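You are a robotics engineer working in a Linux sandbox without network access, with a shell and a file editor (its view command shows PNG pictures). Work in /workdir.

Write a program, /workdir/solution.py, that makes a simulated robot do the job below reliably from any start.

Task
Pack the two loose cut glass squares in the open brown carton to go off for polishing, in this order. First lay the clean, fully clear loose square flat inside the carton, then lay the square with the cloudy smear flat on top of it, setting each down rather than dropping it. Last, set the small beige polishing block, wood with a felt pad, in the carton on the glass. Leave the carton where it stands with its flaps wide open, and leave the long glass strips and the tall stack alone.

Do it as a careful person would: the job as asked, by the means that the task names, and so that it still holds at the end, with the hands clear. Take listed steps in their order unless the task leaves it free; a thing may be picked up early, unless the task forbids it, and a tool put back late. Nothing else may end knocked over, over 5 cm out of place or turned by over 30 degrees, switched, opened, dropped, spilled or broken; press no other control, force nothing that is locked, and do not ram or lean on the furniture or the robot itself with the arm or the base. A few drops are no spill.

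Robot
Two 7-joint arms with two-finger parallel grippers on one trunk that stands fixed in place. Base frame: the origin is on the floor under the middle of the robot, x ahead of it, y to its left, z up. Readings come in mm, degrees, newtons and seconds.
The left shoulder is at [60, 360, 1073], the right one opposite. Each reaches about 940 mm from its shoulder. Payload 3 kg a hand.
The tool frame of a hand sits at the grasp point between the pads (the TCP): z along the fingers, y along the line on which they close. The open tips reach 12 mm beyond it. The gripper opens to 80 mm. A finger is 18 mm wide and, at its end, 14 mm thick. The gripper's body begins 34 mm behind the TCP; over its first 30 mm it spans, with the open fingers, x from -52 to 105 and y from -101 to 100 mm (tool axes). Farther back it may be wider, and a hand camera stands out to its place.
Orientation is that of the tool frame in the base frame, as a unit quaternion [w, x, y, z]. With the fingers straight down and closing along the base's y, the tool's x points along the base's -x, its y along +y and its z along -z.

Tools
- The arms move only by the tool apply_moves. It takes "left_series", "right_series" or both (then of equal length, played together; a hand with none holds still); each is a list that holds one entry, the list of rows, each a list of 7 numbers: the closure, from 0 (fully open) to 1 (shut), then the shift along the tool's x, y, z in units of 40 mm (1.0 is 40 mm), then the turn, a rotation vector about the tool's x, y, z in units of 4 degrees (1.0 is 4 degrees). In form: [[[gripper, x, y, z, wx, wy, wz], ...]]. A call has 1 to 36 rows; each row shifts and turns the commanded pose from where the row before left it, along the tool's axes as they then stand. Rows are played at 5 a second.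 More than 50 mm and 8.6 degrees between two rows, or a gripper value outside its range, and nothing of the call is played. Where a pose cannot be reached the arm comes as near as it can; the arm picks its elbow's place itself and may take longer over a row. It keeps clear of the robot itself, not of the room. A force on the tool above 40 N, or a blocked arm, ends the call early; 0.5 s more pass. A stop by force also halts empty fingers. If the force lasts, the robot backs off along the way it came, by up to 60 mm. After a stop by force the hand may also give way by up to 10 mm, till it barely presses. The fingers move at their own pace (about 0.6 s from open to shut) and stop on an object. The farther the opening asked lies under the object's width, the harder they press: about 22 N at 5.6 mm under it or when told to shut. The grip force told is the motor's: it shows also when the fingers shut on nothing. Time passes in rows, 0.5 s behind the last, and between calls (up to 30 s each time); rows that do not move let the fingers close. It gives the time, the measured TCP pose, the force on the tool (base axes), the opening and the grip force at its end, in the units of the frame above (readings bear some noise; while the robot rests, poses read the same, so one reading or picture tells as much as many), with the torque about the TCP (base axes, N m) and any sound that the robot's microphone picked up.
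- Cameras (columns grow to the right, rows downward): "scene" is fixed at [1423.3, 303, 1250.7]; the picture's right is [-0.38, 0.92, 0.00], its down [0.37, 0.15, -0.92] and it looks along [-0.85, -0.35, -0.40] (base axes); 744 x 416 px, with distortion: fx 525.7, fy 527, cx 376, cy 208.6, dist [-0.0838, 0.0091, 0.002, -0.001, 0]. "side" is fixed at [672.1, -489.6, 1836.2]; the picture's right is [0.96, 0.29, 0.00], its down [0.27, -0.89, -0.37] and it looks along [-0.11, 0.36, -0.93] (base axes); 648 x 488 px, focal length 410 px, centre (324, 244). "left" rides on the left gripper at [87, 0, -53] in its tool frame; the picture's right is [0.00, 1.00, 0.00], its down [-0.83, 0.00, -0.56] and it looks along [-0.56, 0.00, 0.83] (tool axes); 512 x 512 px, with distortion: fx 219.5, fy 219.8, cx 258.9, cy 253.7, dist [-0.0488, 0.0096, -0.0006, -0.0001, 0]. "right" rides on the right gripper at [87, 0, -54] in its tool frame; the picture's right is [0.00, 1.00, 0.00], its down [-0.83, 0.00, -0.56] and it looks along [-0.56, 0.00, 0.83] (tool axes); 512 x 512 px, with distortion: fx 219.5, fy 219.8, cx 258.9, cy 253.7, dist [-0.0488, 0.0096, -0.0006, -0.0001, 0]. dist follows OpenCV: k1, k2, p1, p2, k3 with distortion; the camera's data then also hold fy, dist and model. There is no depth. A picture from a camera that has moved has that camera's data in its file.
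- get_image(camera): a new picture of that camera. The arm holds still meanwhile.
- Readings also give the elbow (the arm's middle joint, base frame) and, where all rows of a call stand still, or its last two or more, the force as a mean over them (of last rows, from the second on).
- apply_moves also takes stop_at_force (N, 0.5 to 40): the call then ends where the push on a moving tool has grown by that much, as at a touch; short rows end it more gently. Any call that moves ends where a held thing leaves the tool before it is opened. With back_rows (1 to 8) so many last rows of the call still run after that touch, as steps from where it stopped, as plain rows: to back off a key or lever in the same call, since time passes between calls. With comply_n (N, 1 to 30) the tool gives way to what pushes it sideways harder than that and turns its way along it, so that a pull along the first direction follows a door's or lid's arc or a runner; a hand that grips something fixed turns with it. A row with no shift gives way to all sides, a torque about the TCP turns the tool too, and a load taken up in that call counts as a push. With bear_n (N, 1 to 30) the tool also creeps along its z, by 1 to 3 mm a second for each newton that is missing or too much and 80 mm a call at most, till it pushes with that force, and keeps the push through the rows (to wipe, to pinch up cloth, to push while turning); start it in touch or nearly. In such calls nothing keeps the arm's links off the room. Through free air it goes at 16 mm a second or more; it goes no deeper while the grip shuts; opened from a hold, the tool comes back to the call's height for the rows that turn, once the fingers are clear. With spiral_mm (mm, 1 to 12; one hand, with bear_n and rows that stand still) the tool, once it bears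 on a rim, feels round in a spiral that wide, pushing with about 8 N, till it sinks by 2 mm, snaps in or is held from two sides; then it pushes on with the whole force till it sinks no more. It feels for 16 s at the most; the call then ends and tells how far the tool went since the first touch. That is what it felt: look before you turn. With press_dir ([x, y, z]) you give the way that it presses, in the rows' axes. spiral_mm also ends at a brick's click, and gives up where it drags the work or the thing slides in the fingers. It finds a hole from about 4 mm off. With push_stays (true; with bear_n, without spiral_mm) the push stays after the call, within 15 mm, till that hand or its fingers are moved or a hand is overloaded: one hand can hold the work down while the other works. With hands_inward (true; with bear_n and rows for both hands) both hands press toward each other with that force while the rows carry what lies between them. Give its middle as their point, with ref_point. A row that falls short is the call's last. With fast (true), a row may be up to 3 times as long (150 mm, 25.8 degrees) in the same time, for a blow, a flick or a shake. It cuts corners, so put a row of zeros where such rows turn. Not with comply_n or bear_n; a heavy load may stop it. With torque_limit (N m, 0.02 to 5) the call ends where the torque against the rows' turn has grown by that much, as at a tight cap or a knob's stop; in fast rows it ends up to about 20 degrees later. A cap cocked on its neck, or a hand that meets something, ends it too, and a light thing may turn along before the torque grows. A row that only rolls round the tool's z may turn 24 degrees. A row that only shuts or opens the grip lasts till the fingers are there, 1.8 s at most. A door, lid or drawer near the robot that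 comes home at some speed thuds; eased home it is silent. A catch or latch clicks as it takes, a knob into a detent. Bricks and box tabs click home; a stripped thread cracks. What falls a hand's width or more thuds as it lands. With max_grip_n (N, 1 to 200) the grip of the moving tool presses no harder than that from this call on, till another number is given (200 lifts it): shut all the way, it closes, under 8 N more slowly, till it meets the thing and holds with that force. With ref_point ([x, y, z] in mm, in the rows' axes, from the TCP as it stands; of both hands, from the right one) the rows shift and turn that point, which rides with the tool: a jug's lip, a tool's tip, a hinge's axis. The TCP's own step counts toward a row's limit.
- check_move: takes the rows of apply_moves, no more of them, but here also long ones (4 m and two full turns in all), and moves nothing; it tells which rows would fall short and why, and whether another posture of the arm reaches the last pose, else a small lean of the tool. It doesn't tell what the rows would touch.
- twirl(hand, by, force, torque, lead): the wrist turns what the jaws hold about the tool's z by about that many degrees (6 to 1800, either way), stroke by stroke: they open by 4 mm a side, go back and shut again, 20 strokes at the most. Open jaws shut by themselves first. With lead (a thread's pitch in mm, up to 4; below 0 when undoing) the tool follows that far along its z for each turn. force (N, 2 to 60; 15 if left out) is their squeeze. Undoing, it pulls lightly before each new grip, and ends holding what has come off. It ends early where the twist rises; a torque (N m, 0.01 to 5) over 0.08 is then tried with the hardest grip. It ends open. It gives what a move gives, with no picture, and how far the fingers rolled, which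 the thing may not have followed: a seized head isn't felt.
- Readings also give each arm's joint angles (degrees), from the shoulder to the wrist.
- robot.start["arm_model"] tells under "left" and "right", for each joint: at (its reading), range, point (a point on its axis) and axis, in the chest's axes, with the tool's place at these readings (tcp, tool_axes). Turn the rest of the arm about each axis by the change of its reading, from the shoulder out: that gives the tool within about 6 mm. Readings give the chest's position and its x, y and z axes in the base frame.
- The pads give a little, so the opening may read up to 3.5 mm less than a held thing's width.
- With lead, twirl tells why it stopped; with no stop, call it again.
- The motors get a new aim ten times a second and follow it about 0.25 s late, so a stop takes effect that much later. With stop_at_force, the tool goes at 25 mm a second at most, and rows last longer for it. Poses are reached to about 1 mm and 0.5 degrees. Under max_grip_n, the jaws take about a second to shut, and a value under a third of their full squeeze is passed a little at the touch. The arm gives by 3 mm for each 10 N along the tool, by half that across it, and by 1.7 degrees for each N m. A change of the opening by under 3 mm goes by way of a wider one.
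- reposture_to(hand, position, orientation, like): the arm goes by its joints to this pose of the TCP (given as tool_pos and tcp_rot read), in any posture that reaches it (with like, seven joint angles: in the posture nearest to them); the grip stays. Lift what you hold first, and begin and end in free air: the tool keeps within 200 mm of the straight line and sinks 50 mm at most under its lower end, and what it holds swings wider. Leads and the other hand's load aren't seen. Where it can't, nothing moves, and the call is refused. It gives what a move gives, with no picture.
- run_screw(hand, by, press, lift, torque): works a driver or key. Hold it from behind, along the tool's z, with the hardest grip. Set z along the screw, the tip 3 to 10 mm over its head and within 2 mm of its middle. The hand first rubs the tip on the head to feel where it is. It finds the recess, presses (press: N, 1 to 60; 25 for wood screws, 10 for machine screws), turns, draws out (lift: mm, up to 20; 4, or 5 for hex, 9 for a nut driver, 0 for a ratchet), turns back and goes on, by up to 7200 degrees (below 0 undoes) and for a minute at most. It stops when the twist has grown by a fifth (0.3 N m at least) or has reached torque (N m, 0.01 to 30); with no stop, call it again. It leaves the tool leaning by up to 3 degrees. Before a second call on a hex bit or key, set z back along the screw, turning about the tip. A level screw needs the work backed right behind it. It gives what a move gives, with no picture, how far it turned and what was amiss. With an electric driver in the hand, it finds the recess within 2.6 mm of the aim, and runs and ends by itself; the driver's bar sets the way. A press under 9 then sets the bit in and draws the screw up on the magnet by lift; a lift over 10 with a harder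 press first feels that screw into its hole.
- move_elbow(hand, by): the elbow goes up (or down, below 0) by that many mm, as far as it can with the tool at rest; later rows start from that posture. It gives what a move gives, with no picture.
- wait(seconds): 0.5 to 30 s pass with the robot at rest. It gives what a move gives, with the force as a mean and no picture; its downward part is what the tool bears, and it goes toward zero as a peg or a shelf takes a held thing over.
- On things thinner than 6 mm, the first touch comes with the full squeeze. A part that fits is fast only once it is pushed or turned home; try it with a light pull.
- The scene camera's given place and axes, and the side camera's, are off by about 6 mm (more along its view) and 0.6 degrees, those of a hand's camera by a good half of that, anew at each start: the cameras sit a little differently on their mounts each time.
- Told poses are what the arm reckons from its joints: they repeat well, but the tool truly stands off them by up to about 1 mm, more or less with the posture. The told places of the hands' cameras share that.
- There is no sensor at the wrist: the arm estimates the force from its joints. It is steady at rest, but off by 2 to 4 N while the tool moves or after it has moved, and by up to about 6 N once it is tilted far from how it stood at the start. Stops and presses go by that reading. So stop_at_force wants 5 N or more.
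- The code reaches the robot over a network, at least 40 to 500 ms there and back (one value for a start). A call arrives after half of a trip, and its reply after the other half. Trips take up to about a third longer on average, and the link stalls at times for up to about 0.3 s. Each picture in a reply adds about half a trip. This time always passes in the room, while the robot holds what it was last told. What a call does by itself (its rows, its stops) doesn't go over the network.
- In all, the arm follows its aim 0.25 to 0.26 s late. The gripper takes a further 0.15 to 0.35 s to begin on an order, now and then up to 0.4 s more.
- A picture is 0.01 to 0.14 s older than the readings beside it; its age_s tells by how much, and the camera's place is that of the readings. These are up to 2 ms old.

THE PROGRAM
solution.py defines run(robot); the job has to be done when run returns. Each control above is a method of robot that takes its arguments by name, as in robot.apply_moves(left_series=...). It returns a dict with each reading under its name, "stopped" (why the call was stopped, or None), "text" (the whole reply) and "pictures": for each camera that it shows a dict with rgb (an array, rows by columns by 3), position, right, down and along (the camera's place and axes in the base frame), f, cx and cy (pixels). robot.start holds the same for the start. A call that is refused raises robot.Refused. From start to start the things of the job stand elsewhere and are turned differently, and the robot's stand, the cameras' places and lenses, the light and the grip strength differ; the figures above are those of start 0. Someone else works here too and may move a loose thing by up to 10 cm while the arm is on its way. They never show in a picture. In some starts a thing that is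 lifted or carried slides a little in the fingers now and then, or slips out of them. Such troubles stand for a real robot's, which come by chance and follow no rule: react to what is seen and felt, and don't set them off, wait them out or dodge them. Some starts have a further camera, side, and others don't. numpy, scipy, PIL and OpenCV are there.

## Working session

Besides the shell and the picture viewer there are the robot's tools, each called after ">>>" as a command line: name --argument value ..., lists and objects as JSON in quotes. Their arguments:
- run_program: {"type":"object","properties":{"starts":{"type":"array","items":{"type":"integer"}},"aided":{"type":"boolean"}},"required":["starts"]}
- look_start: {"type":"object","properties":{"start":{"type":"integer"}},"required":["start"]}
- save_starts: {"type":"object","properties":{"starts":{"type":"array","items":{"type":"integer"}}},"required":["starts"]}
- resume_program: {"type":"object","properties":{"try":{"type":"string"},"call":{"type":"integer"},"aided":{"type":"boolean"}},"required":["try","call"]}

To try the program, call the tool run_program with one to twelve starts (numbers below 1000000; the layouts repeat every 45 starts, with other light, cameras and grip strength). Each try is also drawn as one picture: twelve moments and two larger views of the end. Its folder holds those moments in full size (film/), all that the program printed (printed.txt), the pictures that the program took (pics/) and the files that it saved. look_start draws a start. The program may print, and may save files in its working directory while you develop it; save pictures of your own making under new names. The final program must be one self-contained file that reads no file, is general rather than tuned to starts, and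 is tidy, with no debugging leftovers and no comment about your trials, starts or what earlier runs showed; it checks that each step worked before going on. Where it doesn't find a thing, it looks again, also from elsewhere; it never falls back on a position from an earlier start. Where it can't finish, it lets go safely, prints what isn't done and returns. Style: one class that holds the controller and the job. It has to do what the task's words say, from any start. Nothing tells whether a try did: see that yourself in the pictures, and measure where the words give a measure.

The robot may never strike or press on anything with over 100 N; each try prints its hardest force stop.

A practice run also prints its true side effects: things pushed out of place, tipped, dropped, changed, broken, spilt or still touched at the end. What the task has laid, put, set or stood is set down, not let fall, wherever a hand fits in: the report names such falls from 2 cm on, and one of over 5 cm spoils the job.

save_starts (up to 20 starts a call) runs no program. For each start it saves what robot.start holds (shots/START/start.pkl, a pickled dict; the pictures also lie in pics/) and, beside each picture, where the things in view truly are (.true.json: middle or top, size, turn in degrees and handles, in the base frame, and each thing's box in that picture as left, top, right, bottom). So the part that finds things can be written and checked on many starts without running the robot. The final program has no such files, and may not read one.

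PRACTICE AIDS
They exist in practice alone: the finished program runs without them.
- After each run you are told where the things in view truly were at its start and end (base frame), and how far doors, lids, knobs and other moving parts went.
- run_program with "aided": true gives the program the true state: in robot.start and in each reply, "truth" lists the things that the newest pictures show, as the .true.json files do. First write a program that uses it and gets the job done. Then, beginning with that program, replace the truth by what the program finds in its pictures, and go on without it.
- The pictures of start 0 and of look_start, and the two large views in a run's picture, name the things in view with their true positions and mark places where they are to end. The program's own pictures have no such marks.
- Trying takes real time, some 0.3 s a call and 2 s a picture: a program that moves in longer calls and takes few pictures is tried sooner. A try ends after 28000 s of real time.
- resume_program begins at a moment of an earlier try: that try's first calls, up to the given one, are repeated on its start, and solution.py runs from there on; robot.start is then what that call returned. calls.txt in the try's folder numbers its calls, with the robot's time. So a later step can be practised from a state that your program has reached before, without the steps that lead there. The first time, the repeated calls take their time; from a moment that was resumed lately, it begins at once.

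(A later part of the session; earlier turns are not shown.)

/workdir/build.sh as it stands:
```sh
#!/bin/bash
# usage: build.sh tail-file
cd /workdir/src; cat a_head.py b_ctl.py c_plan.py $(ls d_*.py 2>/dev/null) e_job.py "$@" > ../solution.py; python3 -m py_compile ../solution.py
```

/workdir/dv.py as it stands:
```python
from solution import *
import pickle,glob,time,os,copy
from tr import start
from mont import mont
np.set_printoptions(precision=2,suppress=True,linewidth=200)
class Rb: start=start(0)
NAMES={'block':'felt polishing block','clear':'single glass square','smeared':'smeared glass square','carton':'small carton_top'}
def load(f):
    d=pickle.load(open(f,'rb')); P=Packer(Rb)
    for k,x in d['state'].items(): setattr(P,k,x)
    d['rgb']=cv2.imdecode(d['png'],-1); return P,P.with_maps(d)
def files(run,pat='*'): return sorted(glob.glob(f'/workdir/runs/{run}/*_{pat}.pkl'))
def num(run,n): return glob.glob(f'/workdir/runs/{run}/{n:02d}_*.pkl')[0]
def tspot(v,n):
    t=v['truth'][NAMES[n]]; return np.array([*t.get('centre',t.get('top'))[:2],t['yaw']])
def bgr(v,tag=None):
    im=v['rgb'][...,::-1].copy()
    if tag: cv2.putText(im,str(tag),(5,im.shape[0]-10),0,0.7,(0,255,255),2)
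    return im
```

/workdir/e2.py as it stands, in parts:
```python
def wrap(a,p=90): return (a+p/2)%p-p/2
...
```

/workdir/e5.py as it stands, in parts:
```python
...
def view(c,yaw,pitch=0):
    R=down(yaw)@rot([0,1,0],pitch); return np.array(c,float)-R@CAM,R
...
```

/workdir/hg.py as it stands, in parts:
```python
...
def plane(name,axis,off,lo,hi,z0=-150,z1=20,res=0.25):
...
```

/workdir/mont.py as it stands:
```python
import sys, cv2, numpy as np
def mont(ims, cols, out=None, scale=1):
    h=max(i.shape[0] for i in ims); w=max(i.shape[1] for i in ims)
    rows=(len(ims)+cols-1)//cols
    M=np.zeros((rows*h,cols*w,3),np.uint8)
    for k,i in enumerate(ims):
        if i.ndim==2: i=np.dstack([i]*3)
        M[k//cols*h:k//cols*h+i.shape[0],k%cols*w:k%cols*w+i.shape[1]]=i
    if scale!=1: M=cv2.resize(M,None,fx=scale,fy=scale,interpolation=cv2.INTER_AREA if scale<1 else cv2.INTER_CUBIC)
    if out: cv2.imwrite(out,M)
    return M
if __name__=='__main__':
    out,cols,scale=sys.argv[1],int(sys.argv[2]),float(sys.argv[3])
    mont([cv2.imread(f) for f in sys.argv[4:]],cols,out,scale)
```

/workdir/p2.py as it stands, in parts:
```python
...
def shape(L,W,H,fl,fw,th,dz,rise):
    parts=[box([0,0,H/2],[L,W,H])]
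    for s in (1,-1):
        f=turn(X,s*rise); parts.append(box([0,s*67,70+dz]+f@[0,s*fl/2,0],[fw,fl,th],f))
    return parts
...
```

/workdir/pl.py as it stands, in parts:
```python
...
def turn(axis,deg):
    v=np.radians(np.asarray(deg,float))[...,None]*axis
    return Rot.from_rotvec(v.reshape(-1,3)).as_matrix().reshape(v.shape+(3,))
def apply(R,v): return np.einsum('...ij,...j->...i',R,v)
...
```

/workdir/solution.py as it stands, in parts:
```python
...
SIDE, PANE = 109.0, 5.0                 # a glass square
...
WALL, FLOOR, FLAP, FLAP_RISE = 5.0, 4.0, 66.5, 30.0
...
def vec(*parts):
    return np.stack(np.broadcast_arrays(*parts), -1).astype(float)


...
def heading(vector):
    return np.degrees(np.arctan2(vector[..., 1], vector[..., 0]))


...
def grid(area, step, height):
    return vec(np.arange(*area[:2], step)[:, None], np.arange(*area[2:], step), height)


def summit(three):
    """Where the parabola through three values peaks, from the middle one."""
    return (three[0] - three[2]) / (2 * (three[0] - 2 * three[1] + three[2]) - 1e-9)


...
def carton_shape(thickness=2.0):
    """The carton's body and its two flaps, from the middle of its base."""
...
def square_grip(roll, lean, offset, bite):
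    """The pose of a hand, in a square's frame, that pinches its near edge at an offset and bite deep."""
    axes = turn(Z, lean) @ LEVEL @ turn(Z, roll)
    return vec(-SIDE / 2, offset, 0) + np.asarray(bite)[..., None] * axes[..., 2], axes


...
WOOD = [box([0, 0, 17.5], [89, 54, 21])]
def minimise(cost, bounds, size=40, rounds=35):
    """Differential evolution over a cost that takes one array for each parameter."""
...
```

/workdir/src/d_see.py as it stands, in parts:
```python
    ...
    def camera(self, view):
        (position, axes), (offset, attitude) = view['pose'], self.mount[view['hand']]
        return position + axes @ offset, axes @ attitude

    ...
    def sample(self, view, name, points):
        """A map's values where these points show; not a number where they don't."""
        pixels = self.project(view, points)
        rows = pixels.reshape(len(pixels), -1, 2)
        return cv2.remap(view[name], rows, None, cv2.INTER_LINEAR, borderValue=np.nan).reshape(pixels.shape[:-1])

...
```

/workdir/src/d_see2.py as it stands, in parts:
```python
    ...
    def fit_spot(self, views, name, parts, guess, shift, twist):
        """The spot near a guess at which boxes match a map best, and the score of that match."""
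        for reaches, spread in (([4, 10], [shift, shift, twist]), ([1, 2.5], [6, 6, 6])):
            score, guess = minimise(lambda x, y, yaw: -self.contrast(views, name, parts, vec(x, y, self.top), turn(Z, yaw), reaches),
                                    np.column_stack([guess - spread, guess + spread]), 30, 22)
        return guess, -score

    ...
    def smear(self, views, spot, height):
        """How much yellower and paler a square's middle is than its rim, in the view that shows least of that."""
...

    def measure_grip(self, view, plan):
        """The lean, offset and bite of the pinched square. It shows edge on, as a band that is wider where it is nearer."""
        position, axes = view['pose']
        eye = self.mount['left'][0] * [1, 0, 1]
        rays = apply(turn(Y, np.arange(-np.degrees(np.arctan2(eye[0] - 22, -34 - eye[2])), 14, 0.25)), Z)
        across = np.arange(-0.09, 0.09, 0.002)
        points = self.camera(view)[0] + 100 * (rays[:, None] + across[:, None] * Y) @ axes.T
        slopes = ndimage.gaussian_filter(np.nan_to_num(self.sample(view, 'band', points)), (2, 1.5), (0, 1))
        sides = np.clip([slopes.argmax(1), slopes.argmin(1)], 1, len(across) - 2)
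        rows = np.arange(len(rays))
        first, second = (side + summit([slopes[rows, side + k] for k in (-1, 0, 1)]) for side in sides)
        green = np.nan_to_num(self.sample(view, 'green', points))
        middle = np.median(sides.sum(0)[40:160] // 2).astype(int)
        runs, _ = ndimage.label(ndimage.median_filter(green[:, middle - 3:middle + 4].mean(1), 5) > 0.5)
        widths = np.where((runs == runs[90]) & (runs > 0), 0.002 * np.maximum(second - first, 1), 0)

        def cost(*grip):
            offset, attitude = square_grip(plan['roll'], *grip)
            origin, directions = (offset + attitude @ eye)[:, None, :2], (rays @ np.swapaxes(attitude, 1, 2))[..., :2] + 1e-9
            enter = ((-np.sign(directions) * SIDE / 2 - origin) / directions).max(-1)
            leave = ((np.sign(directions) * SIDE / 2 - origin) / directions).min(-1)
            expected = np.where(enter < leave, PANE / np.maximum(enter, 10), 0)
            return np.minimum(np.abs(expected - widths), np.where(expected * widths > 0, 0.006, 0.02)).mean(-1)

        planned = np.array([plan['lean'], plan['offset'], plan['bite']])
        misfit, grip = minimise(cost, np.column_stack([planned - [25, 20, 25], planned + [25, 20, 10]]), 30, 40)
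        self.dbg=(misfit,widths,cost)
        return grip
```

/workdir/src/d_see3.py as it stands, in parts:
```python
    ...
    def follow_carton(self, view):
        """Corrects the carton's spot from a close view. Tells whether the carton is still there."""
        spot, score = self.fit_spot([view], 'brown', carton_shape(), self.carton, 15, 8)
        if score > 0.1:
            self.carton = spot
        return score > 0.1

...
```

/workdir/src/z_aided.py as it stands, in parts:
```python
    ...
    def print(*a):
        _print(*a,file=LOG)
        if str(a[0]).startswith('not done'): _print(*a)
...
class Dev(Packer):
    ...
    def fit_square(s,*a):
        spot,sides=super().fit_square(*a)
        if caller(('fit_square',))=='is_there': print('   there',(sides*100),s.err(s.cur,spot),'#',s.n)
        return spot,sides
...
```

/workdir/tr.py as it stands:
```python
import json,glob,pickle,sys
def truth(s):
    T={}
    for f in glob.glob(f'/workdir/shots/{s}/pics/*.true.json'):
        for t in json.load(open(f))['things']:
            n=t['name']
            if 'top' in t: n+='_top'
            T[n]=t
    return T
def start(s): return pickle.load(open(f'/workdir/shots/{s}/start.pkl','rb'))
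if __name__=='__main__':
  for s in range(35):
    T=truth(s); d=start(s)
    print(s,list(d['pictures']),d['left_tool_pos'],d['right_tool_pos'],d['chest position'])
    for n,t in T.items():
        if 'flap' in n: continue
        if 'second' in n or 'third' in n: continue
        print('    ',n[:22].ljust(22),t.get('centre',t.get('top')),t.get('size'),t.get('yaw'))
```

View /workdir/v/a.png

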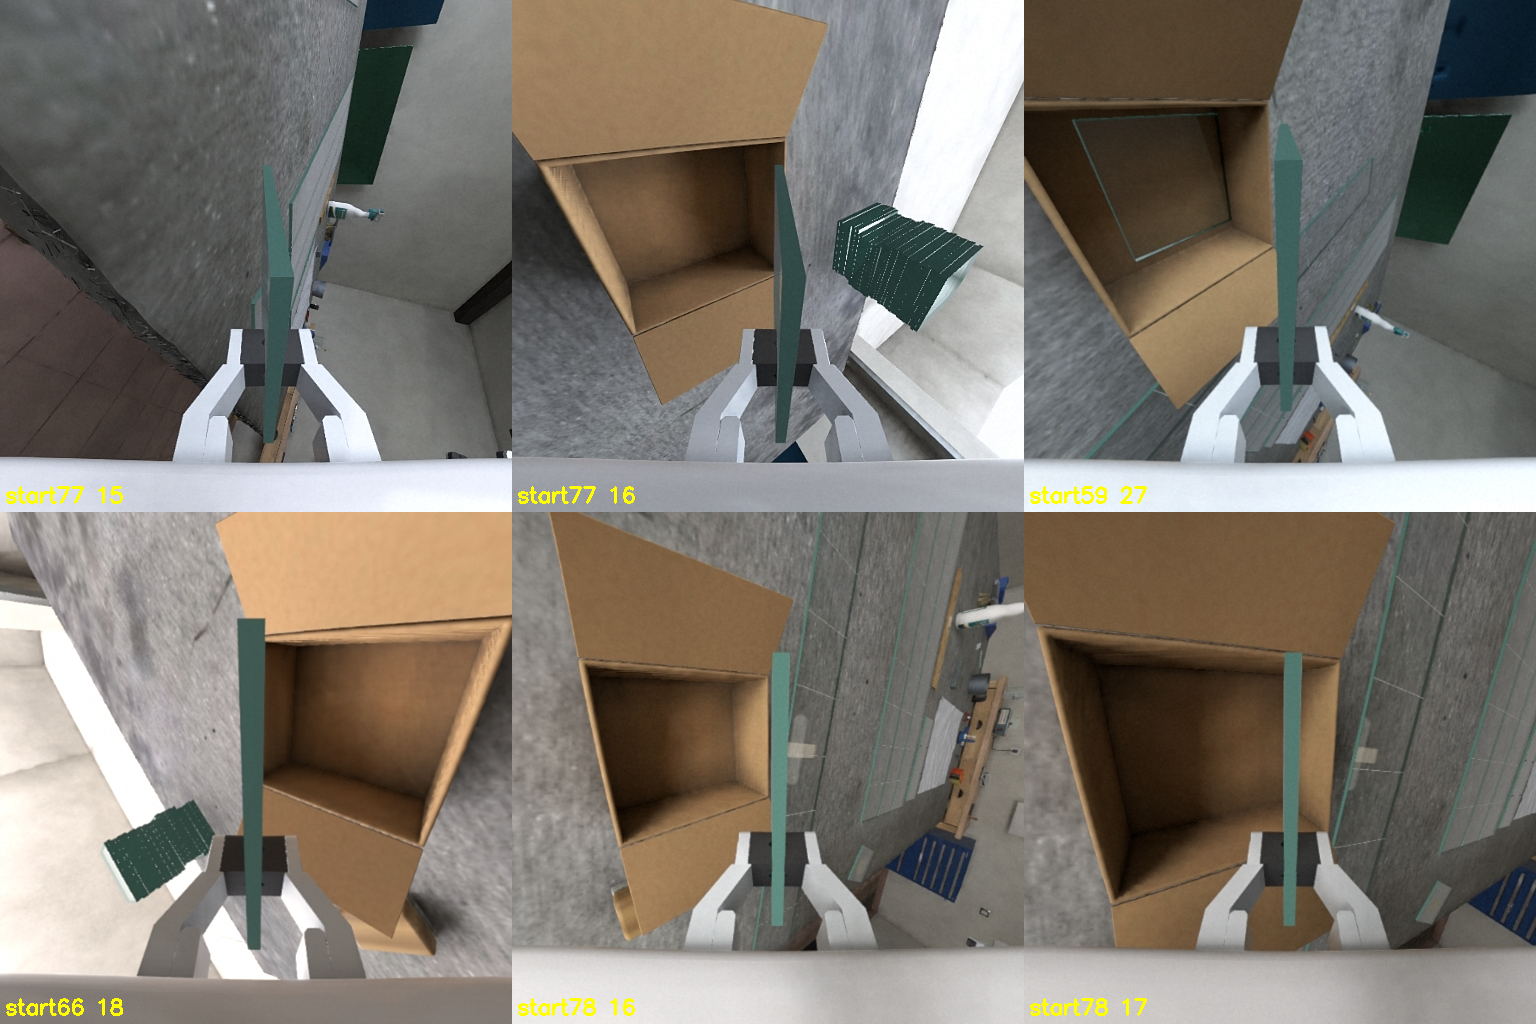

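```bash
cd /workdir; python3 - <<'E'
import re
s=open('src/d_see2.py').read()
i=s.index('\n    def measure_grip')
s=s[:i].rstrip('\n')+'''

    def band_widths(self, view, rays):
        """How wide the green band that starts between the fingers looks along rays in the tool's middle plane."""
        step = 0.002
        points = self.camera(view)[0] + 100 * (rays[:, None] + np.arange(-0.24, 0.24, step)[:, None] * Y) @ view['pose'][1].T
        green = np.nan_to_num(self.sample(view, 'green', points))
        patches, _ = ndimage.label(ndimage.binary_opening(cv2.blur(green, (3, 3)) > 0.5, np.ones((3, 7))))
        between = patches[40:70, 60:-60]
        band = patches == np.bincount(between[between > 0], minlength=2)[1:].argmax() + 1
        slopes = ndimage.gaussian_filter(np.nan_to_num(self.sample(view, 'band', points)), (2, 1.5), (0, 1))
        near = ndimage.maximum_filter1d(band, 9, 1)
        near[:, [0, -1]] = False
        sides = np.clip([(slopes * near).argmax(1), (slopes * near).argmin(1)], 1, band.shape[1] - 2)
        first, second = (side + summit([slopes[np.arange(len(rays)), side + k] for k in (-1, 0, 1)]) for side in sides)
        return np.where(band.any(1), step * np.maximum(second - first, 1), 0)

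    def measure_grip(self, view, plan):
        """The lean, offset and bite of the pinched square. It shows edge on, as a band that is wider where it is nearer."""
        eye = self.mount['left'][0] * [1, 0, 1]
        rays = apply(turn(Y, np.arange(-np.degrees(np.arctan2(eye[0] - 22, -34 - eye[2])), 14, 0.25)), Z)
        widths = self.band_widths(view, rays)
        planned = np.array([plan['lean'], plan['offset'], plan['bite']])

        def cost(lean, offset, bite, gain):
            position, attitude = square_grip(plan['roll'], lean, offset, bite)
            origin, directions = (position + attitude @ eye)[:, None, :2], (rays @ np.swapaxes(attitude, 1, 2))[..., :2] + 1e-9
            enter = ((-np.sign(directions) * SIDE / 2 - origin) / directions).max(-1)
            leave = ((np.sign(directions) * SIDE / 2 - origin) / directions).min(-1)
            expected = np.where(enter < leave, gain[:, None] * PANE / np.maximum(enter, 10), 0)
            misfit = np.minimum(np.abs(expected - widths), np.where(expected * widths > 0, 0.006, 0.02)).mean(-1)
            return 1e4 * misfit + PW[0] * np.abs(lean - planned[0]) + PW[1] * np.abs(offset - planned[1]) + PW[2] * np.abs(gain - 1)

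        misfit, found = minimise(cost, [*np.column_stack([planned - [25, 20, 25], planned + [25, 20, 10]]), (0.88, 1.12)], 30, 45)
        self.dbg=(misfit,widths,cost,found[3])
        return found[:3]
'''
open('src/d_see2.py','w').write(s)
E
echo 'PW=[0.3,0.5,20]' > src/z_pw.py; ./build.sh z_pw.py
cat > g1.py <<'E'
from dv import *
import sys, solution
rows=[]
fs=[f for run in sys.argv[1:] for f in sorted(files(run,'pack_square')+files(run,'stand_square')+files(run,'carry_square')+files(run,'grip_now'))]
L=[(f,)+load(f) for f in fs]
def true_grip(P,v,plan):
    g=v['truth'][NAMES[P.cur]]; p,R=v['pose']; c=(np.array(g['centre'])-p)@R
    def yaw(l):
        A=R@square_grip(plan['roll'],l,0,0)[1].T
        return min(abs(wrap(heading(A[:,0])-g['yaw'],90)),abs(wrap(heading(A[:,1])-g['yaw'],90)))
    lean=min(plan['lean']+np.arange(-20,20,0.1),key=lambda l:yaw(l)+0.01*abs(l-plan['lean']))
    H=square_grip(plan['roll'],lean,0,0)[1]; q=-H@c
    bite=(q[0]+SIDE/2)/H[0,2]
    return np.array([lean,q[1]-bite*H[1,2],bite])
for f,P,v in L:
    pl=v['plan']; t=time.time(); g=P.measure_grip(v,pl); t=time.time()-t
    o,A=square_grip(pl['roll'],*g); p,R=v['pose']; c=(np.array(v['truth'][NAMES[P.cur]]['centre'])-p)@R
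    print(f.split('/')[-2][4:],f.split('/')[-1][:6],g.round(1),'true',true_grip(P,v,pl).round(1),'plan',np.array([pl['lean'],pl['offset'],pl['bite']]).round(1),'centre err',(-o@A-c)[[0,2]].round(1),'misfit %.1f gain %.2f eye %.1f'%(P.dbg[0],P.dbg[3],P.mount['left'][0][1]))
    w=P.dbg[1]; im=np.zeros((120,len(w),3),np.uint8)
    for i,x in enumerate(w): im[int(np.clip(119-x*800,0,119)),i]=255
    rows.append(im)
mont(rows,4,'v/a.png')
E
python3 g1.py $(cd runs; ls -d 017_* 019_*)
```

```text
start47 17_pac [ 0.5 -0.6 15.8] true [ 0.7 -1.1 14.8] plan [ 0.6 -0.3 14. ] centre err [-0.3 -0.9] misfit 7.0 gain 1.00 eye 1.5
start47 18_sta [ 0.8 -0.4 16.4] true [ 0.2 -1.3 14.4] plan [ 0.6 -0.3 14. ] centre err [-1.4 -2. ] misfit 19.4 gain 1.00 eye 1.5
start47 19_sta [ 0.2 -0.7 15.7] true [-0.6  0.3 14.1] plan [ 0.2 -1.3 14.4] centre err [ 0.2 -1.6] misfit 6.4 gain 1.00 eye 1.5
start47 28_pac [ 0.8 -0.5 16.3] true [ 0.4  0.2 16. ] plan [ 0.3 -0.5 14. ] centre err [ 0.3 -0.3] misfit 4.5 gain 1.00 eye 1.5
start47 29_sta [ 1.1 -0.5 17. ] true [ 2.2 -1.  15.3] plan [ 0.3 -0.5 14. ] centre err [ 0.5 -1.8] misfit 15.4 gain 1.00 eye 1.5
start47 30_sta [ 0.6 -0.8 16.2] true [-9.2  9.8 15.7] plan [ 2.2 -1.  15.3] centre err [ 1.2 -1.4] misfit 6.9 gain 1.00 eye 1.5
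start71 15_pac [-17.   27.6  11.4] true [-17.4  29.   12.1] plan [-17.6  28.4  11. ] centre err [-0.9  0.3] misfit 9.7 gain 1.00 eye -3.4
start71 16_sta [-15.5  27.   12. ] true [-18.1  30.1  12.2] plan [-17.6  28.4  11. ] centre err [-0.3 -1.3] misfit 14.3 gain 1.00 eye -3.4
start71 17_sta [-16.6  27.3  12.5] true [-16.2  27.1  10.8] plan [-18.1  30.1  12.2] centre err [-0.1 -1.6] misfit 9.6 gain 1.00 eye -3.4
start45 17_pac [ 0.4 -0.3 13.8] true [ 0.8 -0.7 13.7] plan [ 0.1 -0.  13.1] centre err [-0.  -0.1] misfit 5.5 gain 1.00 eye 2.7
start45 18_sta [ 0.5 -0.3 13.7] true [ 0.5 -1.2 14.1] plan [ 0.1 -0.  13.1] centre err [-1.   0.4] misfit 6.1 gain 1.00 eye 2.7
start45 19_sta [ 0.1 -0.9 13.6] true [ 1.6 -0.8 14.1] plan [-0.1  0.1 13.3] centre err [1.5 0.5] misfit 9.0 gain 1.01 eye 2.7
start59 15_pac [  0.1 -26.1   6.8] true [  0.4 -26.3   6.8] plan [  0.1 -25.5   5.2] centre err [ 0.1 -0.2] misfit 9.2 gain 1.00 eye -1.0
start59 16_sta [  0.  -26.2   7.6] true [ -0.2 -26.5   6.8] plan [  0.1 -25.5   5.2] centre err [-0.5 -0.7] misfit 9.1 gain 0.99 eye -1.0
start59 17_sta [ -0.2 -26.2   7.1] true [  0.4 -26.4   6.6] plan [ -0.1 -26.2   7.1] centre err [ 0.4 -0.8] misfit 8.2 gain 1.00 eye -1.0
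start59 26_pac [  0.3 -21.6   6.9] true [  0.1 -21.3   6.2] plan [  0.1 -20.9   5. ] centre err [ 0.2 -0.6] misfit 6.0 gain 1.00 eye -1.0
start59 27_sta [  0.1 -21.5   7.4] true [  1.  -22.2   6.7] plan [  0.1 -20.9   5. ] centre err [ 0.1 -1. ] misfit 8.3 gain 1.00 eye -1.0
start66 17_pac [-9.6 26.8 13.2] true [-9.4 27.9 13.7] plan [-9.4 27.7 13.9] centre err [-1.3  0.4] misfit 10.9 gain 1.00 eye 1.8
start66 18_sta [-9.4 26.8 13.2] true [-11.   29.8  14.2] plan [-9.4 27.7 13.9] centre err [-1.4 -0.1] misfit 10.9 gain 1.00 eye 1.8
start71 15_pac [-17.8  26.7  13.9] true [-17.9  28.5  15. ] plan [-18.2  27.9  13.9] centre err [-1.6  0.5] misfit 7.1 gain 1.00 eye -3.5
start71 16_sta [-14.9  25.6  13.7] true [-18.5  28.   14.6] plan [-18.2  27.9  13.9] centre err [ 1.5 -0.5] misfit 12.5 gain 1.00 eye -3.5
start71 17_sta [-17.6  26.7  15.3] true [-18.2  27.6  14.5] plan [-23.1  26.9  15.1] centre err [-0.2 -1.1] misfit 8.8 gain 1.00 eye -3.5
start77 15_pac [ 0.1 -1.1 13.2] true [ 0.6 -1.7 13.9] plan [ 0.4 -0.6 14. ] centre err [-0.1  0.7] misfit 12.8 gain 1.02 eye -4.4
start77 16_sta [ 0.4 -1.  13.5] true [ 0.8 -3.3 13.3] plan [ 0.4 -0.6 14. ] centre err [-1.9 -0.2] misfit 8.7 gain 1.02 eye -4.4
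start78 15_pac [ 18.6 -27.7   6.9] true [ 18.6 -27.5   6.9] plan [ 18.3 -27.9   5.6] centre err [0.1 0. ] misfit 7.2 gain 1.00 eye -3.0
start78 16_sta [ 18.5 -37.4  13. ] true [ 18.3 -27.9   6.7] plan [ 18.3 -27.9   5.6] centre err [ 8.7 -3.2] misfit 23.0 gain 0.94 eye -3.0
start78 17_sta [ 18.1 -27.5   6.8] true [ 16.7 -26.3   6.1] plan [ 18.1 -28.    8.2] centre err [-0.4 -0.1] misfit 5.1 gain 1.03 eye -3.0
start78 26_pac [ 14.7 -30.    6.3] true [ 14.7 -30.2   6. ] plan [ 14.7 -30.2   5.1] centre err [-0.2 -0.4] misfit 5.5 gain 1.00 eye -3.0
start78 27_sta [ 14.9 -44.9  15.1] true [ 14.8 -30.7   6.7] plan [ 14.7 -30.2   5.1] centre err [13.7 -4.7] misfit 35.1 gain 0.90 eye -3.0
start78 28_sta [ 14.9 -30.    5.7] true [ 15. -31.   6.] plan [ 14.6 -30.3   7.1] centre err [-0.9  0. ] misfit 8.9 gain 1.02 eye -3.0
```

View /workdir/v/a.png

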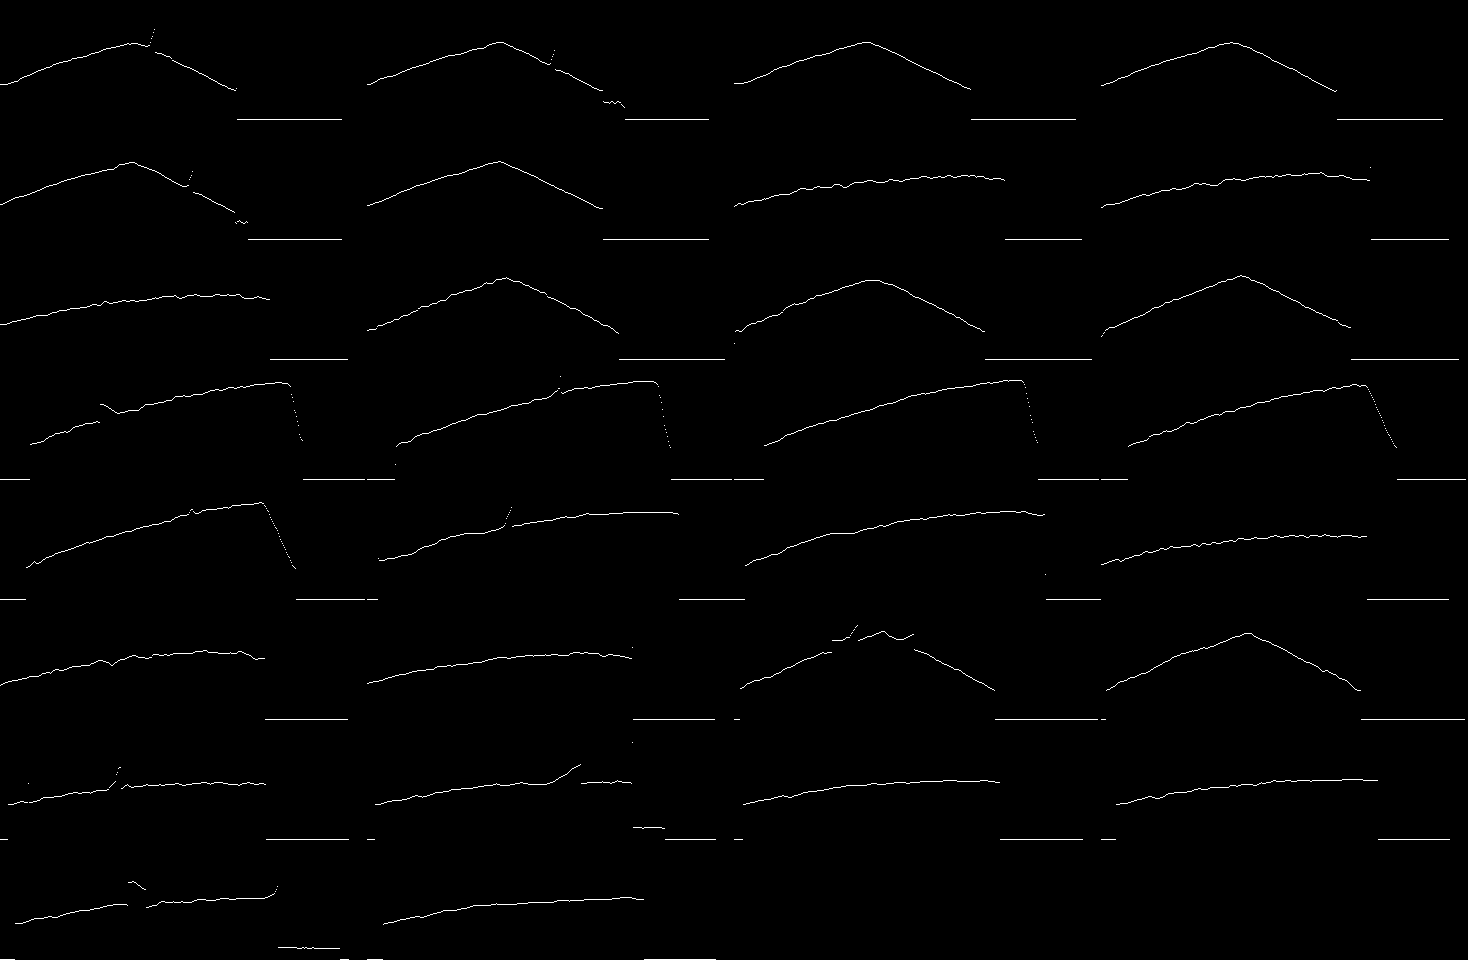

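```bash
cd /workdir; python3 - <<'E'
s=open('src/d_see2.py').read()
s=s.replace("""        return np.where(band.any(1), step * np.maximum(second - first, 1), 0)
""","""        rough = step * band.sum(1)
        return np.select([rough < 0.024, rough < 0.14], [0, step * np.maximum(second - first, 1)], np.nan)
""")
s=s.replace("""            misfit = np.minimum(np.abs(expected - widths), np.where(expected * widths > 0, 0.006, 0.02)).mean(-1)
""","""            misfit = np.nanmean(np.minimum(np.abs(expected - widths), np.where(expected * widths > 0, 0.006, 0.015)), -1)
""")
open('src/d_see2.py','w').write(s)
s=open('g1.py').read()
s=s.replace("w=P.dbg[1];","w=np.nan_to_num(P.dbg[1],nan=1);")
open('g1.py','w').write(s)
E
./build.sh z_pw.py; python3 g1.py $(cd runs; ls -d 017_* 019_*) | cut -c1-16,75-
cat > q2.py <<'E'
from dv import *
for f in sorted(glob.glob('runs/01[79]_*/*_stand_square.pkl')):
    P,v=load(f); t=tspot(v,'carton'); out=[]
    for mask in (0,1):
        w=dict(v)
        if mask:
            hide=cv2.dilate((cv2.blur(v['green'],(3,3))>0.4).astype(np.uint8),np.ones((7,7)))
            w['brown']=np.where(hide,np.nan,v['brown']).astype(np.float32)
        spot,score=P.fit_spot([w],'brown',carton_shape(),P.carton,15,8); d=spot-t; d[2]=wrap(d[2],90); out+=['%.2f'%score,d.round(1)]
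        if mask:
          for off in ([40,0,0],[0,40,0],[-40,0,0],[0,-40,0],[0,0,25]):
            spot,score=P.fit_spot([w],'brown',carton_shape(),P.carton+off,15,8); out+=['%.2f'%score]
    print(f[5:23],*out)
E
python3 q2.py
```

```text
start47 17_pac [] centre err [-0.3 -0.9] misfit 6.8 gain 1.00 eye 1.5
start47 18_sta [] centre err [-1.4 -2. ] misfit 7.1 gain 1.00 eye 1.5
start47 19_sta [] centre err [ 0.2 -1.6] misfit 6.4 gain 1.00 eye 1.5
start47 28_pac [] centre err [ 0.2 -0.4] misfit 4.4 gain 1.00 eye 1.5
start47 29_sta [] centre err [ 0.5 -1.8] misfit 7.9 gain 1.00 eye 1.5
start47 30_sta [] centre err [ 1.2 -1.4] misfit 6.9 gain 1.00 eye 1.5
start71 15_pac [8.4  11. ] centre err [-0.9  0.3] misfit 9.7 gain 1.00 eye -3.4
start71 16_sta [8.4  11. ] centre err [-0.1 -1.2] misfit 14.3 gain 1.00 eye -3.4
start71 17_sta [0.1  12.2] centre err [-0.2 -1.6] misfit 9.6 gain 1.00 eye -3.4
start45 17_pac [] centre err [-0.1 -0.1] misfit 5.5 gain 1.00 eye 2.7
start45 18_sta [] centre err [-1.1  0.7] misfit 5.8 gain 1.01 eye 2.7
start45 19_sta [] centre err [1.2 1.1] misfit 8.4 gain 1.02 eye 2.7
start59 15_pac [5.5   5.2] centre err [ 0.1 -0.2] misfit 9.2 gain 1.00 eye -1.0
start59 16_sta [5.5   5.2] centre err [-0.4 -0.3] misfit 8.8 gain 1.00 eye -1.0
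start59 17_sta [6.2   7.1] centre err [ 0.4 -0.6] misfit 8.2 gain 1.00 eye -1.0
start59 26_pac [0.9   5. ] centre err [ 0.2 -0.6] misfit 6.0 gain 1.00 eye -1.0
start59 27_sta [0.9   5. ] centre err [ 0.1 -1. ] misfit 8.3 gain 1.00 eye -1.0
start66 17_pac [] centre err [-1.3  0.4] misfit 11.0 gain 1.00 eye 1.8
start66 18_sta [3.9] centre err [-1.4 -0.1] misfit 10.9 gain 1.00 eye 1.8
start71 15_pac [7.9  13.9] centre err [-1.6  0.5] misfit 7.1 gain 1.00 eye -3.5
start71 16_sta [7.9  13.9] centre err [ 1.5 -0.5] misfit 12.5 gain 1.00 eye -3.5
start71 17_sta [6.9  15.1] centre err [-0.2 -1.1] misfit 8.8 gain 1.00 eye -3.5
start77 15_pac [] centre err [-0.1  0.7] misfit 12.8 gain 1.02 eye -4.4
start77 16_sta [] centre err [-1.9 -0.2] misfit 8.7 gain 1.02 eye -4.4
start78 15_pac [7.9   5.6] centre err [0.1 0. ] misfit 7.2 gain 1.00 eye -3.0
start78 16_sta [7.9   5.6] centre err [-0.1 -0.7] misfit 11.7 gain 1.02 eye -3.0
start78 17_sta [8.    8.2] centre err [-0.4 -0.1] misfit 5.1 gain 1.03 eye -3.0
start78 26_pac [0.2   5.1] centre err [-0.2 -0.4] misfit 5.5 gain 1.00 eye -3.0
start78 27_sta [0.2   5.1] centre err [-0.4  0.1] misfit 13.2 gain 1.02 eye -3.0
start78 28_sta [   7.1] centre err [-1.   0.1] misfit 8.9 gain 1.03 eye -3.0
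017_start47/18_sta 0.15 [-1.  -0.7 -0.3] 0.18 [-0.9 -0.3 -0.6] 0.07 0.05 0.07 0.04 0.01
017_start47/19_sta 0.05 [ 1.4 16.5 -8. ] 0.09 [-6.2 -6.1  1.1] 0.05 0.05 0.06 0.06 0.02
017_start47/29_sta 0.16 [-0.4  1.3 -0.4] 0.19 [-0.4  1.3 -0.4] 0.07 0.07 0.07 0.04 0.01
017_start47/30_sta 0.04 [-4.1 16.3 -7.9] 0.10 [ 1.1  1.5 -0.7] 0.06 0.04 0.06 0.07 0.02
017_start71/16_sta 0.21 [-1.6  1.2 -0.2] 0.24 [-1.6  1.2 -0.2] 0.13 0.02 0.12 0.01 -0.02
017_start71/17_sta 0.08 [ 5.3  0.1 -0.2] 0.09 [ 3.5 -0.3  0.1] 0.06 0.02 0.08 0.01 -0.01
019_start45/18_sta 0.15 [-0.1  0.1 -0.1] 0.16 [-0.1  0.1 -0.1] 0.03 0.06 0.02 0.06 0.03
019_start45/19_sta 0.04 [-14.6  -9.9  -7.1] 0.08 [ 4.6 -6.9  1.4] 0.05 0.05 0.04 0.06 0.01
019_start59/16_sta 0.19 [-0.3  1.   0.3] 0.18 [-0.2  1.   0.3] 0.02 0.12 -0.01 0.17 0.03
019_start59/17_sta 0.10 [0.1 1.5 0.2] 0.10 [0.  1.5 0.3] -0.01 0.06 0.02 0.06 0.00
019_start59/27_sta 0.14 [ -5.5 -11.4   1.5] 0.15 [-0.1 -0.4 -0.2] 0.02 0.12 -0.00 0.08 0.04
019_start66/18_sta 0.09 [-1.7  3.  -0. ] 0.11 [-1.6  3.1  0. ] 0.07 0.06 0.07 0.07 -0.01
019_start71/16_sta 0.19 [-1.7  1.4 -0.2] 0.22 [-1.7  1.4 -0.2] 0.12 0.02 0.12 0.02 -0.02
019_start71/17_sta 0.06 [-1.7  3.8 -1.8] 0.09 [-1.6  0.8 -0.4] 0.05 0.02 0.07 0.01 0.02
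019_start77/16_sta 0.13 [ 3.8 -0.2  0.4] 0.17 [1.3 0.2 0.4] 0.09 0.01 0.09 -0.01 0.01
019_start78/16_sta 0.31 [-1.5 -0.1  0.3] 0.27 [-1.4 -0.3  0.3] 0.17 0.00 0.17 0.06 0.04
019_start78/17_sta 0.10 [-0.3  0.2  0.3] 0.10 [ 4.2  1.  -0.5] 0.08 0.02 0.06 -0.01 0.01
019_start78/27_sta 0.29 [-0.5 -0.2  0.2] 0.26 [-0.6 -0.3  0.2] 0.16 0.00 0.16 0.05 0.05
019_start78/28_sta 0.11 [-0.1  0.2  0.2] 0.08 [-0.  -0.5  0.3] 0.06 0.01 0.05 -0.01 0.01
```

```bash
cd /workdir; cat > q1.py <<'E'
from dv import *
ims=[]
for run in ('019_start78','017_start47'):
  for f in files(run,'look_into_carton'):
    P,v=load(f); ims.append(bgr(v,f'{run[4:]} {f.split("/")[-1][:2]}')[:420])
print(len(ims))
mont([ims[i] for i in (1,4,6,7,10,13,15,16) if i<len(ims)],4,'v/a.png')
E
python3 q1.py; ls runs/017_start47
```

```text
16
01_overlook.pkl
02_overlook.pkl
03_overlook.pkl
04_overlook.pkl
05_overlook.pkl
06_overlook.pkl
07_find_squares.pkl
08_find_squares.pkl
09_look_into_carton.pkl
10_find_square.pkl
11_slide.pkl
12_find_square.pkl
13_slide.pkl
14_find_square.pkl
15_slide.pkl
16_find_square.pkl
17_pack_square.pkl
18_stand_square.pkl
19_stand_square.pkl
20_look_into_carton.pkl
21_look_into_carton.pkl
22_look_into_carton.pkl
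23_find_square.pkl
24_slide.pkl
25_find_square.pkl
26_slide.pkl
27_find_square.pkl
28_pack_square.pkl
29_stand_square.pkl
30_stand_square.pkl
31_look_into_carton.pkl
32_look_into_carton.pkl
33_pack_block.pkl
34_pack_block.pkl
35_pack_block.pkl
36_pack_block.pkl
37_pack_block.pkl
38_look_into_carton.pkl
39_look_into_carton.pkl
calls.txt
film
film.png
log.txt
pics
printed.txt
solution.py
```

View /workdir/v/a.png

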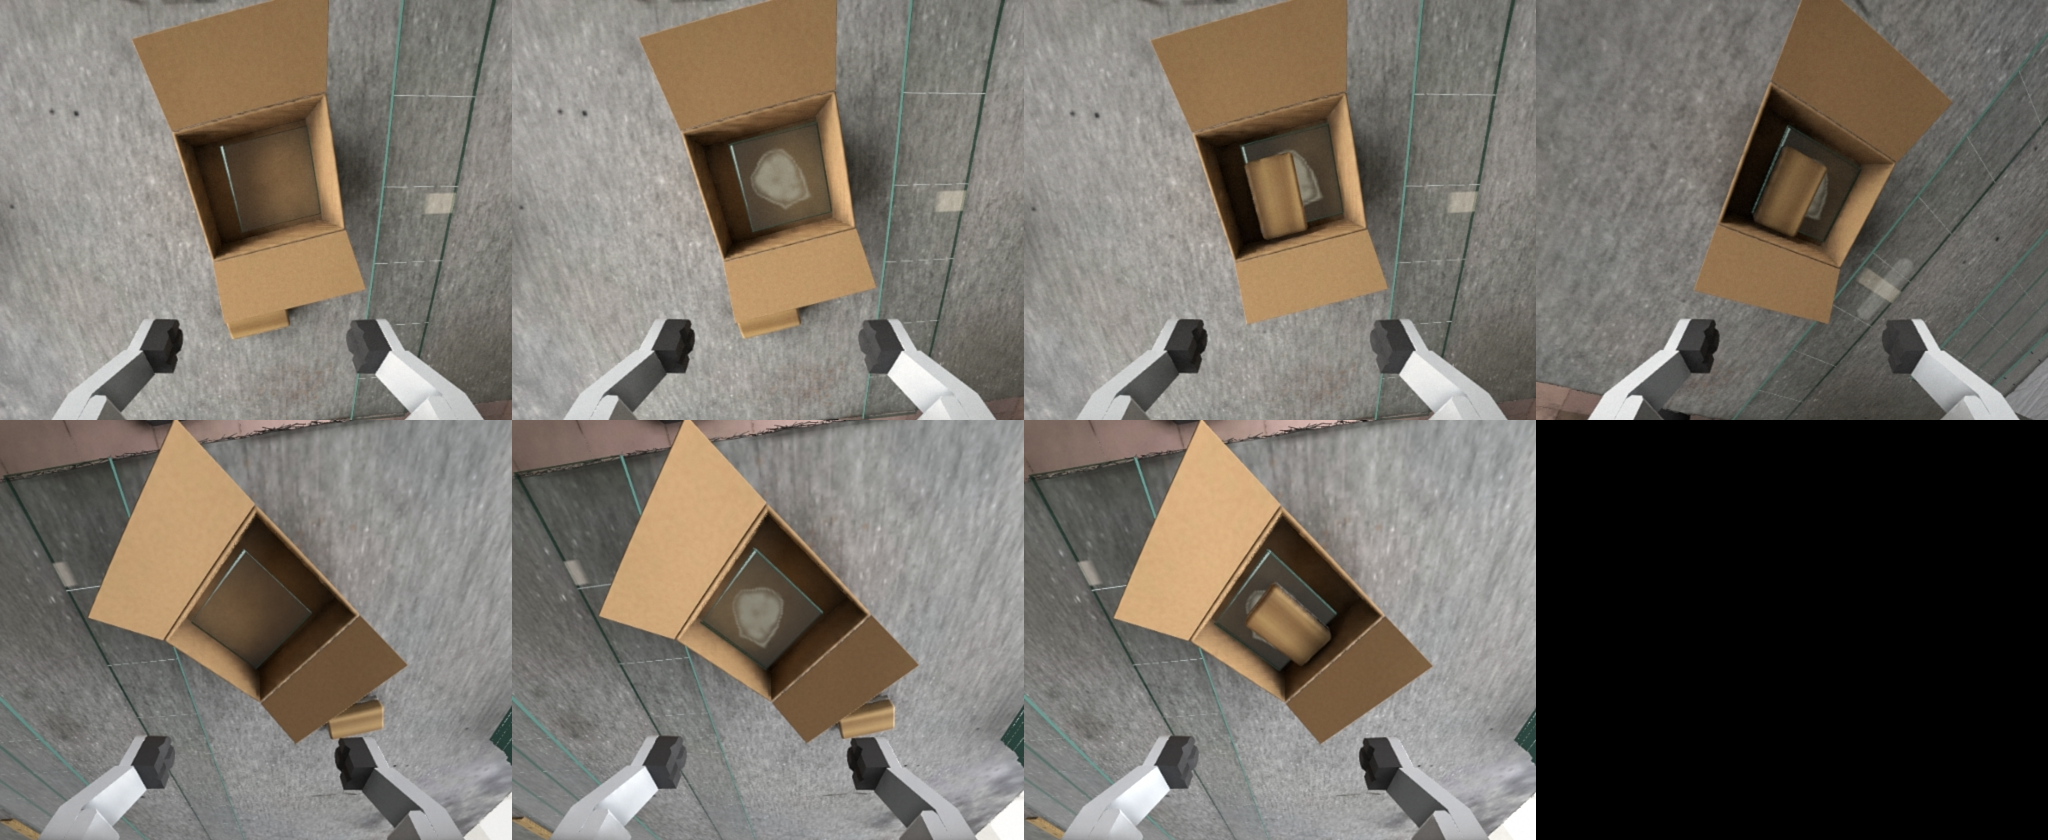

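```bash
cd /workdir; cat > q2.py <<'E'
from dv import *
for f in sorted(glob.glob('runs/01[79]_*/*_look_into_carton.pkl')):
    P,v=load(f); P.follow_carton(v); n=len(P.packed); h=P.top+FLOOR+PANE*max(n-1,0)
    spot,sides=P.fit_square([v],P.carton,h,(18,10,9))
    nm=['clear','clear','smeared'][n]
    try: d=spot-tspot(v,nm); d[2]=wrap(d[2],90)
    except KeyError: d=np.zeros(3)
    out=[n,(sides*100).round(1),d.round(1) if n else '',P.smear([v],spot,h).round(2)]
    if n==2:
        w=dict(v); w['wood']=np.clip((v['yellow']-v['teal']-0.3)/0.3,0,1)
        top=P.top; P.top+=14
        s,sc=P.fit_spot([w],'wood',WOOD,P.carton,35,90); P.top=top
        d=s-tspot(v,'block'); d[2]=wrap(d[2],180); out+=['block %.2f'%sc,d.round(1)]
    print(f[5:23],*out)
E
python3 q2.py
```

```text
017_start45/09_loo 0 [0.8 1.3 1.8 4.2]  [[0.32 0.   0.01]]
017_start47/09_loo 0 [0.2 0.5 1.  6.1]  [[0.3  0.01 0.01]]
017_start47/20_loo 1 [ 3.2  7.3  9.7 10.3] [-0.1  1.5 -0.2] [[ 0.18  0.04 -0.03]]
017_start47/21_loo 1 [3.3 7.7 8.3 8.8] [ 0.4  1.9 -0.1] [[ 0.2   0.03 -0.04]]
017_start47/22_loo 1 [3.2 6.2 7.2 9.6] [ 0.2  1.6 -0.8] [[ 0.17  0.04 -0.04]]
017_start47/31_loo 2 [2.4 5.5 7.3 8.2] [ 0.8  3.6 -0. ] [[ 0.6  -0.08  0.11]] block -0.02 [-219.5 -113.3   31.9]
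017_start47/32_loo 2 [-3.6  7.9  8.  10.6] [ 2.3  4.  -0.4] [[ 0.58 -0.07  0.11]] block 0.09 [-220.8 -114.5   31.8]
017_start47/38_loo 2 [ 2.4  3.4  8.6 12.5] [0.6 3.4 0.1] [[ 0.65  0.15 -0.15]] block 0.23 [ 0.5 -3.8 -1.7]
017_start47/39_loo 2 [0.8 6.3 7.7 8.5] [ 2.2  3.9 -1.6] [[ 0.63  0.18 -0.15]] block 0.25 [ 0.8 -1.5 -1.3]
017_start71/09_loo 0 [-0.1  0.3  6.1  6.5]  [[ 0.27  0.01 -0.01]]
019_start45/09_loo 0 [0.4 0.7 1.4 1.6]  [[ 0.28  0.03 -0.02]]
019_start45/20_loo 1 [ 2.3  4.7  6.  12.7] [ 0.4  0.8 -0.4] [[ 0.13  0.04 -0.05]]
019_start45/21_loo 1 [ 2.8  4.8  6.8 13.7] [ 0.9 -0.2  0. ] [[ 0.15  0.06 -0.04]]
019_start45/22_loo 1 [ 2.6  4.9  6.2 12.7] [0.5 0.7 0.3] [[ 0.14  0.03 -0.04]]
019_start59/09_loo 0 [-0.4  0.6  1.   2.4]  [[ 0.13  0.02 -0.02]]
019_start59/18_loo 1 [ 1.4  4.7  8.2 11. ] [-0.9  0.2  0.5] [[ 0.12  0.04 -0.06]]
019_start59/19_loo 1 [ 6.1  7.7  7.8 11.1] [-1.  -0.3  0.6] [[ 0.13  0.04 -0.06]]
019_start59/20_loo 1 [ 2.2  3.7  8.1 11.3] [0.3 0.1 1.1] [[ 0.1   0.04 -0.06]]
019_start66/09_loo 0 [-0.1  0.1  0.8  2.1]  [[ 0.39 -0.02  0.02]]
019_start71/09_loo 0 [0.1 0.8 1.1 1.5]  [[ 0.21  0.   -0.01]]
019_start71/18_loo 1 [-1.7  5.7  9.7 10. ] [-2.6 -1.6  0.8] [[ 0.15  0.03 -0.04]]
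019_start71/19_loo 1 [-0.6  7.2  9.   9.8] [-1.8 -2.   0.7] [[ 0.13  0.02 -0.04]]
019_start71/20_loo 1 [-1.7  6.   9.3 10.3] [-1.8 -2.   0.2] [[ 0.16  0.03 -0.03]]
019_start77/09_loo 0 [0.1 0.4 1.1 1.3]  [[ 0.24  0.01 -0.02]]
019_start78/09_loo 0 [0.1 0.8 0.8 2.2]  [[ 0.21  0.01 -0.02]]
019_start78/18_loo 1 [0.2 1.  1.7 4.1] [-3.1  8.1 -1.3] [[ 0.1   0.02 -0.03]]
019_start78/19_loo 1 [0.7 1.9 2.  3.8] [-6.4 24.6 -2.3] [[ 0.05 -0.   -0.01]]
019_start78/20_loo 1 [0.3 0.4 2.3 2.6] [-17.3  25.1  -0.9] [[ 0.11 -0.03  0.01]]
019_start78/29_loo 2 [0.3 0.9 7.9 8.9] [-2.7  9.6  0.8] [[ 0.61 -0.1   0.13]] block 0.02 [155.4  16.2   0.1]
019_start78/30_loo 2 [-3.9  1.1  7.8  9.1] [-1.1  4.1 -0.8] [[ 0.57 -0.11  0.12]] block 0.22 [149.3  24.9  89.2]
019_start78/38_loo 2 [-0.4  2.5  4.  11. ] [-1.7  7.5 -0.6] [[ 0.53  0.11 -0.08]] block 0.27 [ 11.9  28.3 -88.2]
019_start78/39_loo 2 [ 0.5  0.6  7.2 10.7] [13.   4.2 -0.7] [[ 0.58  0.04 -0.04]] block 0.37 [ 14.3  20.  -88.5]
```

```bash
cd /workdir; cat > q2.py <<'E'
from dv import *
ims=[]
for f in sorted(glob.glob('runs/01[79]_*/*_look_into_carton.pkl')):
    P,v=load(f); P.follow_carton(v); n=len(P.packed); h=P.top+FLOOR+PANE*max(n-.5,0)
    v['sat']=v['yellow']-v['teal']
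    A=turn(Z,P.carton[2]+P.end); g=grid((-100,100,-100,100),1,0)@A.T+np.r_[P.carton[:2],h]
    S=P.sample(v,'sat',g); G=P.sample(v,'grey',g)
    flap=np.nanmedian(P.sample(v,'sat',np.r_[P.carton[:2],P.top]+vec(np.linspace(-50,50,20)[:,None],[-95,95],86).reshape(-1,3)@A.T))
    print(f[5:23],n,'flap %.2f'%flap,'floor',np.nanpercentile(S[55:145,55:145],[10,25,50,75,90]).round(2),'ratio %.2f'%(np.nanmedian(S[55:145,55:145])/flap))
    im=np.hstack([np.nan_to_num(S/flap*180),np.nan_to_num((G-2.8)*100)]).clip(0,255).astype(np.uint8); cv2.putText(im,f[14:19]+f' {n}',(2,15),0,0.5,255); ims.append(im)
mont(ims,5,'v/a.png')
E
python3 q2.py
```

```text
017_start45/09_loo 0 flap 0.52 floor [0.62 0.66 0.73 0.82 0.86] ratio 1.41
017_start47/09_loo 0 flap 0.53 floor [0.62 0.66 0.74 0.8  0.83] ratio 1.40
017_start47/20_loo 1 flap 0.53 floor [0.47 0.51 0.54 0.56 0.57] ratio 1.01
017_start47/21_loo 1 flap 0.52 floor [0.44 0.48 0.51 0.53 0.54] ratio 0.97
017_start47/22_loo 1 flap 0.53 floor [0.46 0.5  0.54 0.55 0.57] ratio 1.01
017_start47/31_loo 2 flap 0.53 floor [0.13 0.16 0.29 0.36 0.42] ratio 0.54
017_start47/32_loo 2 flap 0.52 floor [0.14 0.16 0.28 0.33 0.39] ratio 0.53
017_start47/38_loo 2 flap 0.53 floor [0.13 0.26 0.56 0.59 0.61] ratio 1.05
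017_start47/39_loo 2 flap 0.52 floor [0.13 0.23 0.55 0.59 0.61] ratio 1.06
017_start71/09_loo 0 flap 0.51 floor [0.57 0.61 0.66 0.78 0.82] ratio 1.30
019_start45/09_loo 0 flap 0.53 floor [0.63 0.66 0.74 0.81 0.85] ratio 1.40
019_start45/20_loo 1 flap 0.53 floor [0.46 0.49 0.52 0.54 0.56] ratio 0.99
019_start45/21_loo 1 flap 0.53 floor [0.47 0.51 0.54 0.57 0.59] ratio 1.01
019_start45/22_loo 1 flap 0.53 floor [0.46 0.49 0.52 0.55 0.57] ratio 0.99
019_start59/09_loo 0 flap 0.51 floor [0.59 0.63 0.75 0.82 0.84] ratio 1.46
019_start59/18_loo 1 flap 0.51 floor [0.47 0.49 0.51 0.54 0.56] ratio 1.01
019_start59/19_loo 1 flap 0.52 floor [0.47 0.5  0.52 0.55 0.58] ratio 1.00
019_start59/20_loo 1 flap 0.51 floor [0.47 0.49 0.52 0.54 0.56] ratio 1.01
019_start66/09_loo 0 flap 0.52 floor [0.61 0.64 0.69 0.75 0.8 ] ratio 1.33
019_start71/09_loo 0 flap 0.51 floor [0.6  0.63 0.69 0.8  0.85] ratio 1.35
019_start71/18_loo 1 flap 0.51 floor [0.44 0.47 0.5  0.53 0.55] ratio 0.99
019_start71/19_loo 1 flap 0.53 floor [0.46 0.49 0.52 0.55 0.57] ratio 0.99
019_start71/20_loo 1 flap 0.51 floor [0.44 0.47 0.5  0.52 0.55] ratio 0.98
019_start77/09_loo 0 flap 0.51 floor [0.58 0.61 0.67 0.8  0.84] ratio 1.31
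019_start78/09_loo 0 flap 0.52 floor [0.61 0.63 0.7  0.8  0.83] ratio 1.35
019_start78/18_loo 1 flap 0.51 floor [0.45 0.49 0.51 0.53 0.55] ratio 1.00
019_start78/19_loo 1 flap 0.54 floor [0.48 0.52 0.54 0.56 0.58] ratio 1.01
019_start78/20_loo 1 flap 0.52 floor [0.45 0.49 0.52 0.54 0.56] ratio 1.00
019_start78/29_loo 2 flap 0.52 floor [0.13 0.16 0.27 0.35 0.41] ratio 0.52
019_start78/30_loo 2 flap 0.53 floor [0.14 0.17 0.28 0.38 0.43] ratio 0.53
019_start78/38_loo 2 flap 0.52 floor [0.16 0.31 0.54 0.57 0.59] ratio 1.04
019_start78/39_loo 2 flap 0.54 floor [0.17 0.36 0.55 0.58 0.6 ] ratio 1.02
```

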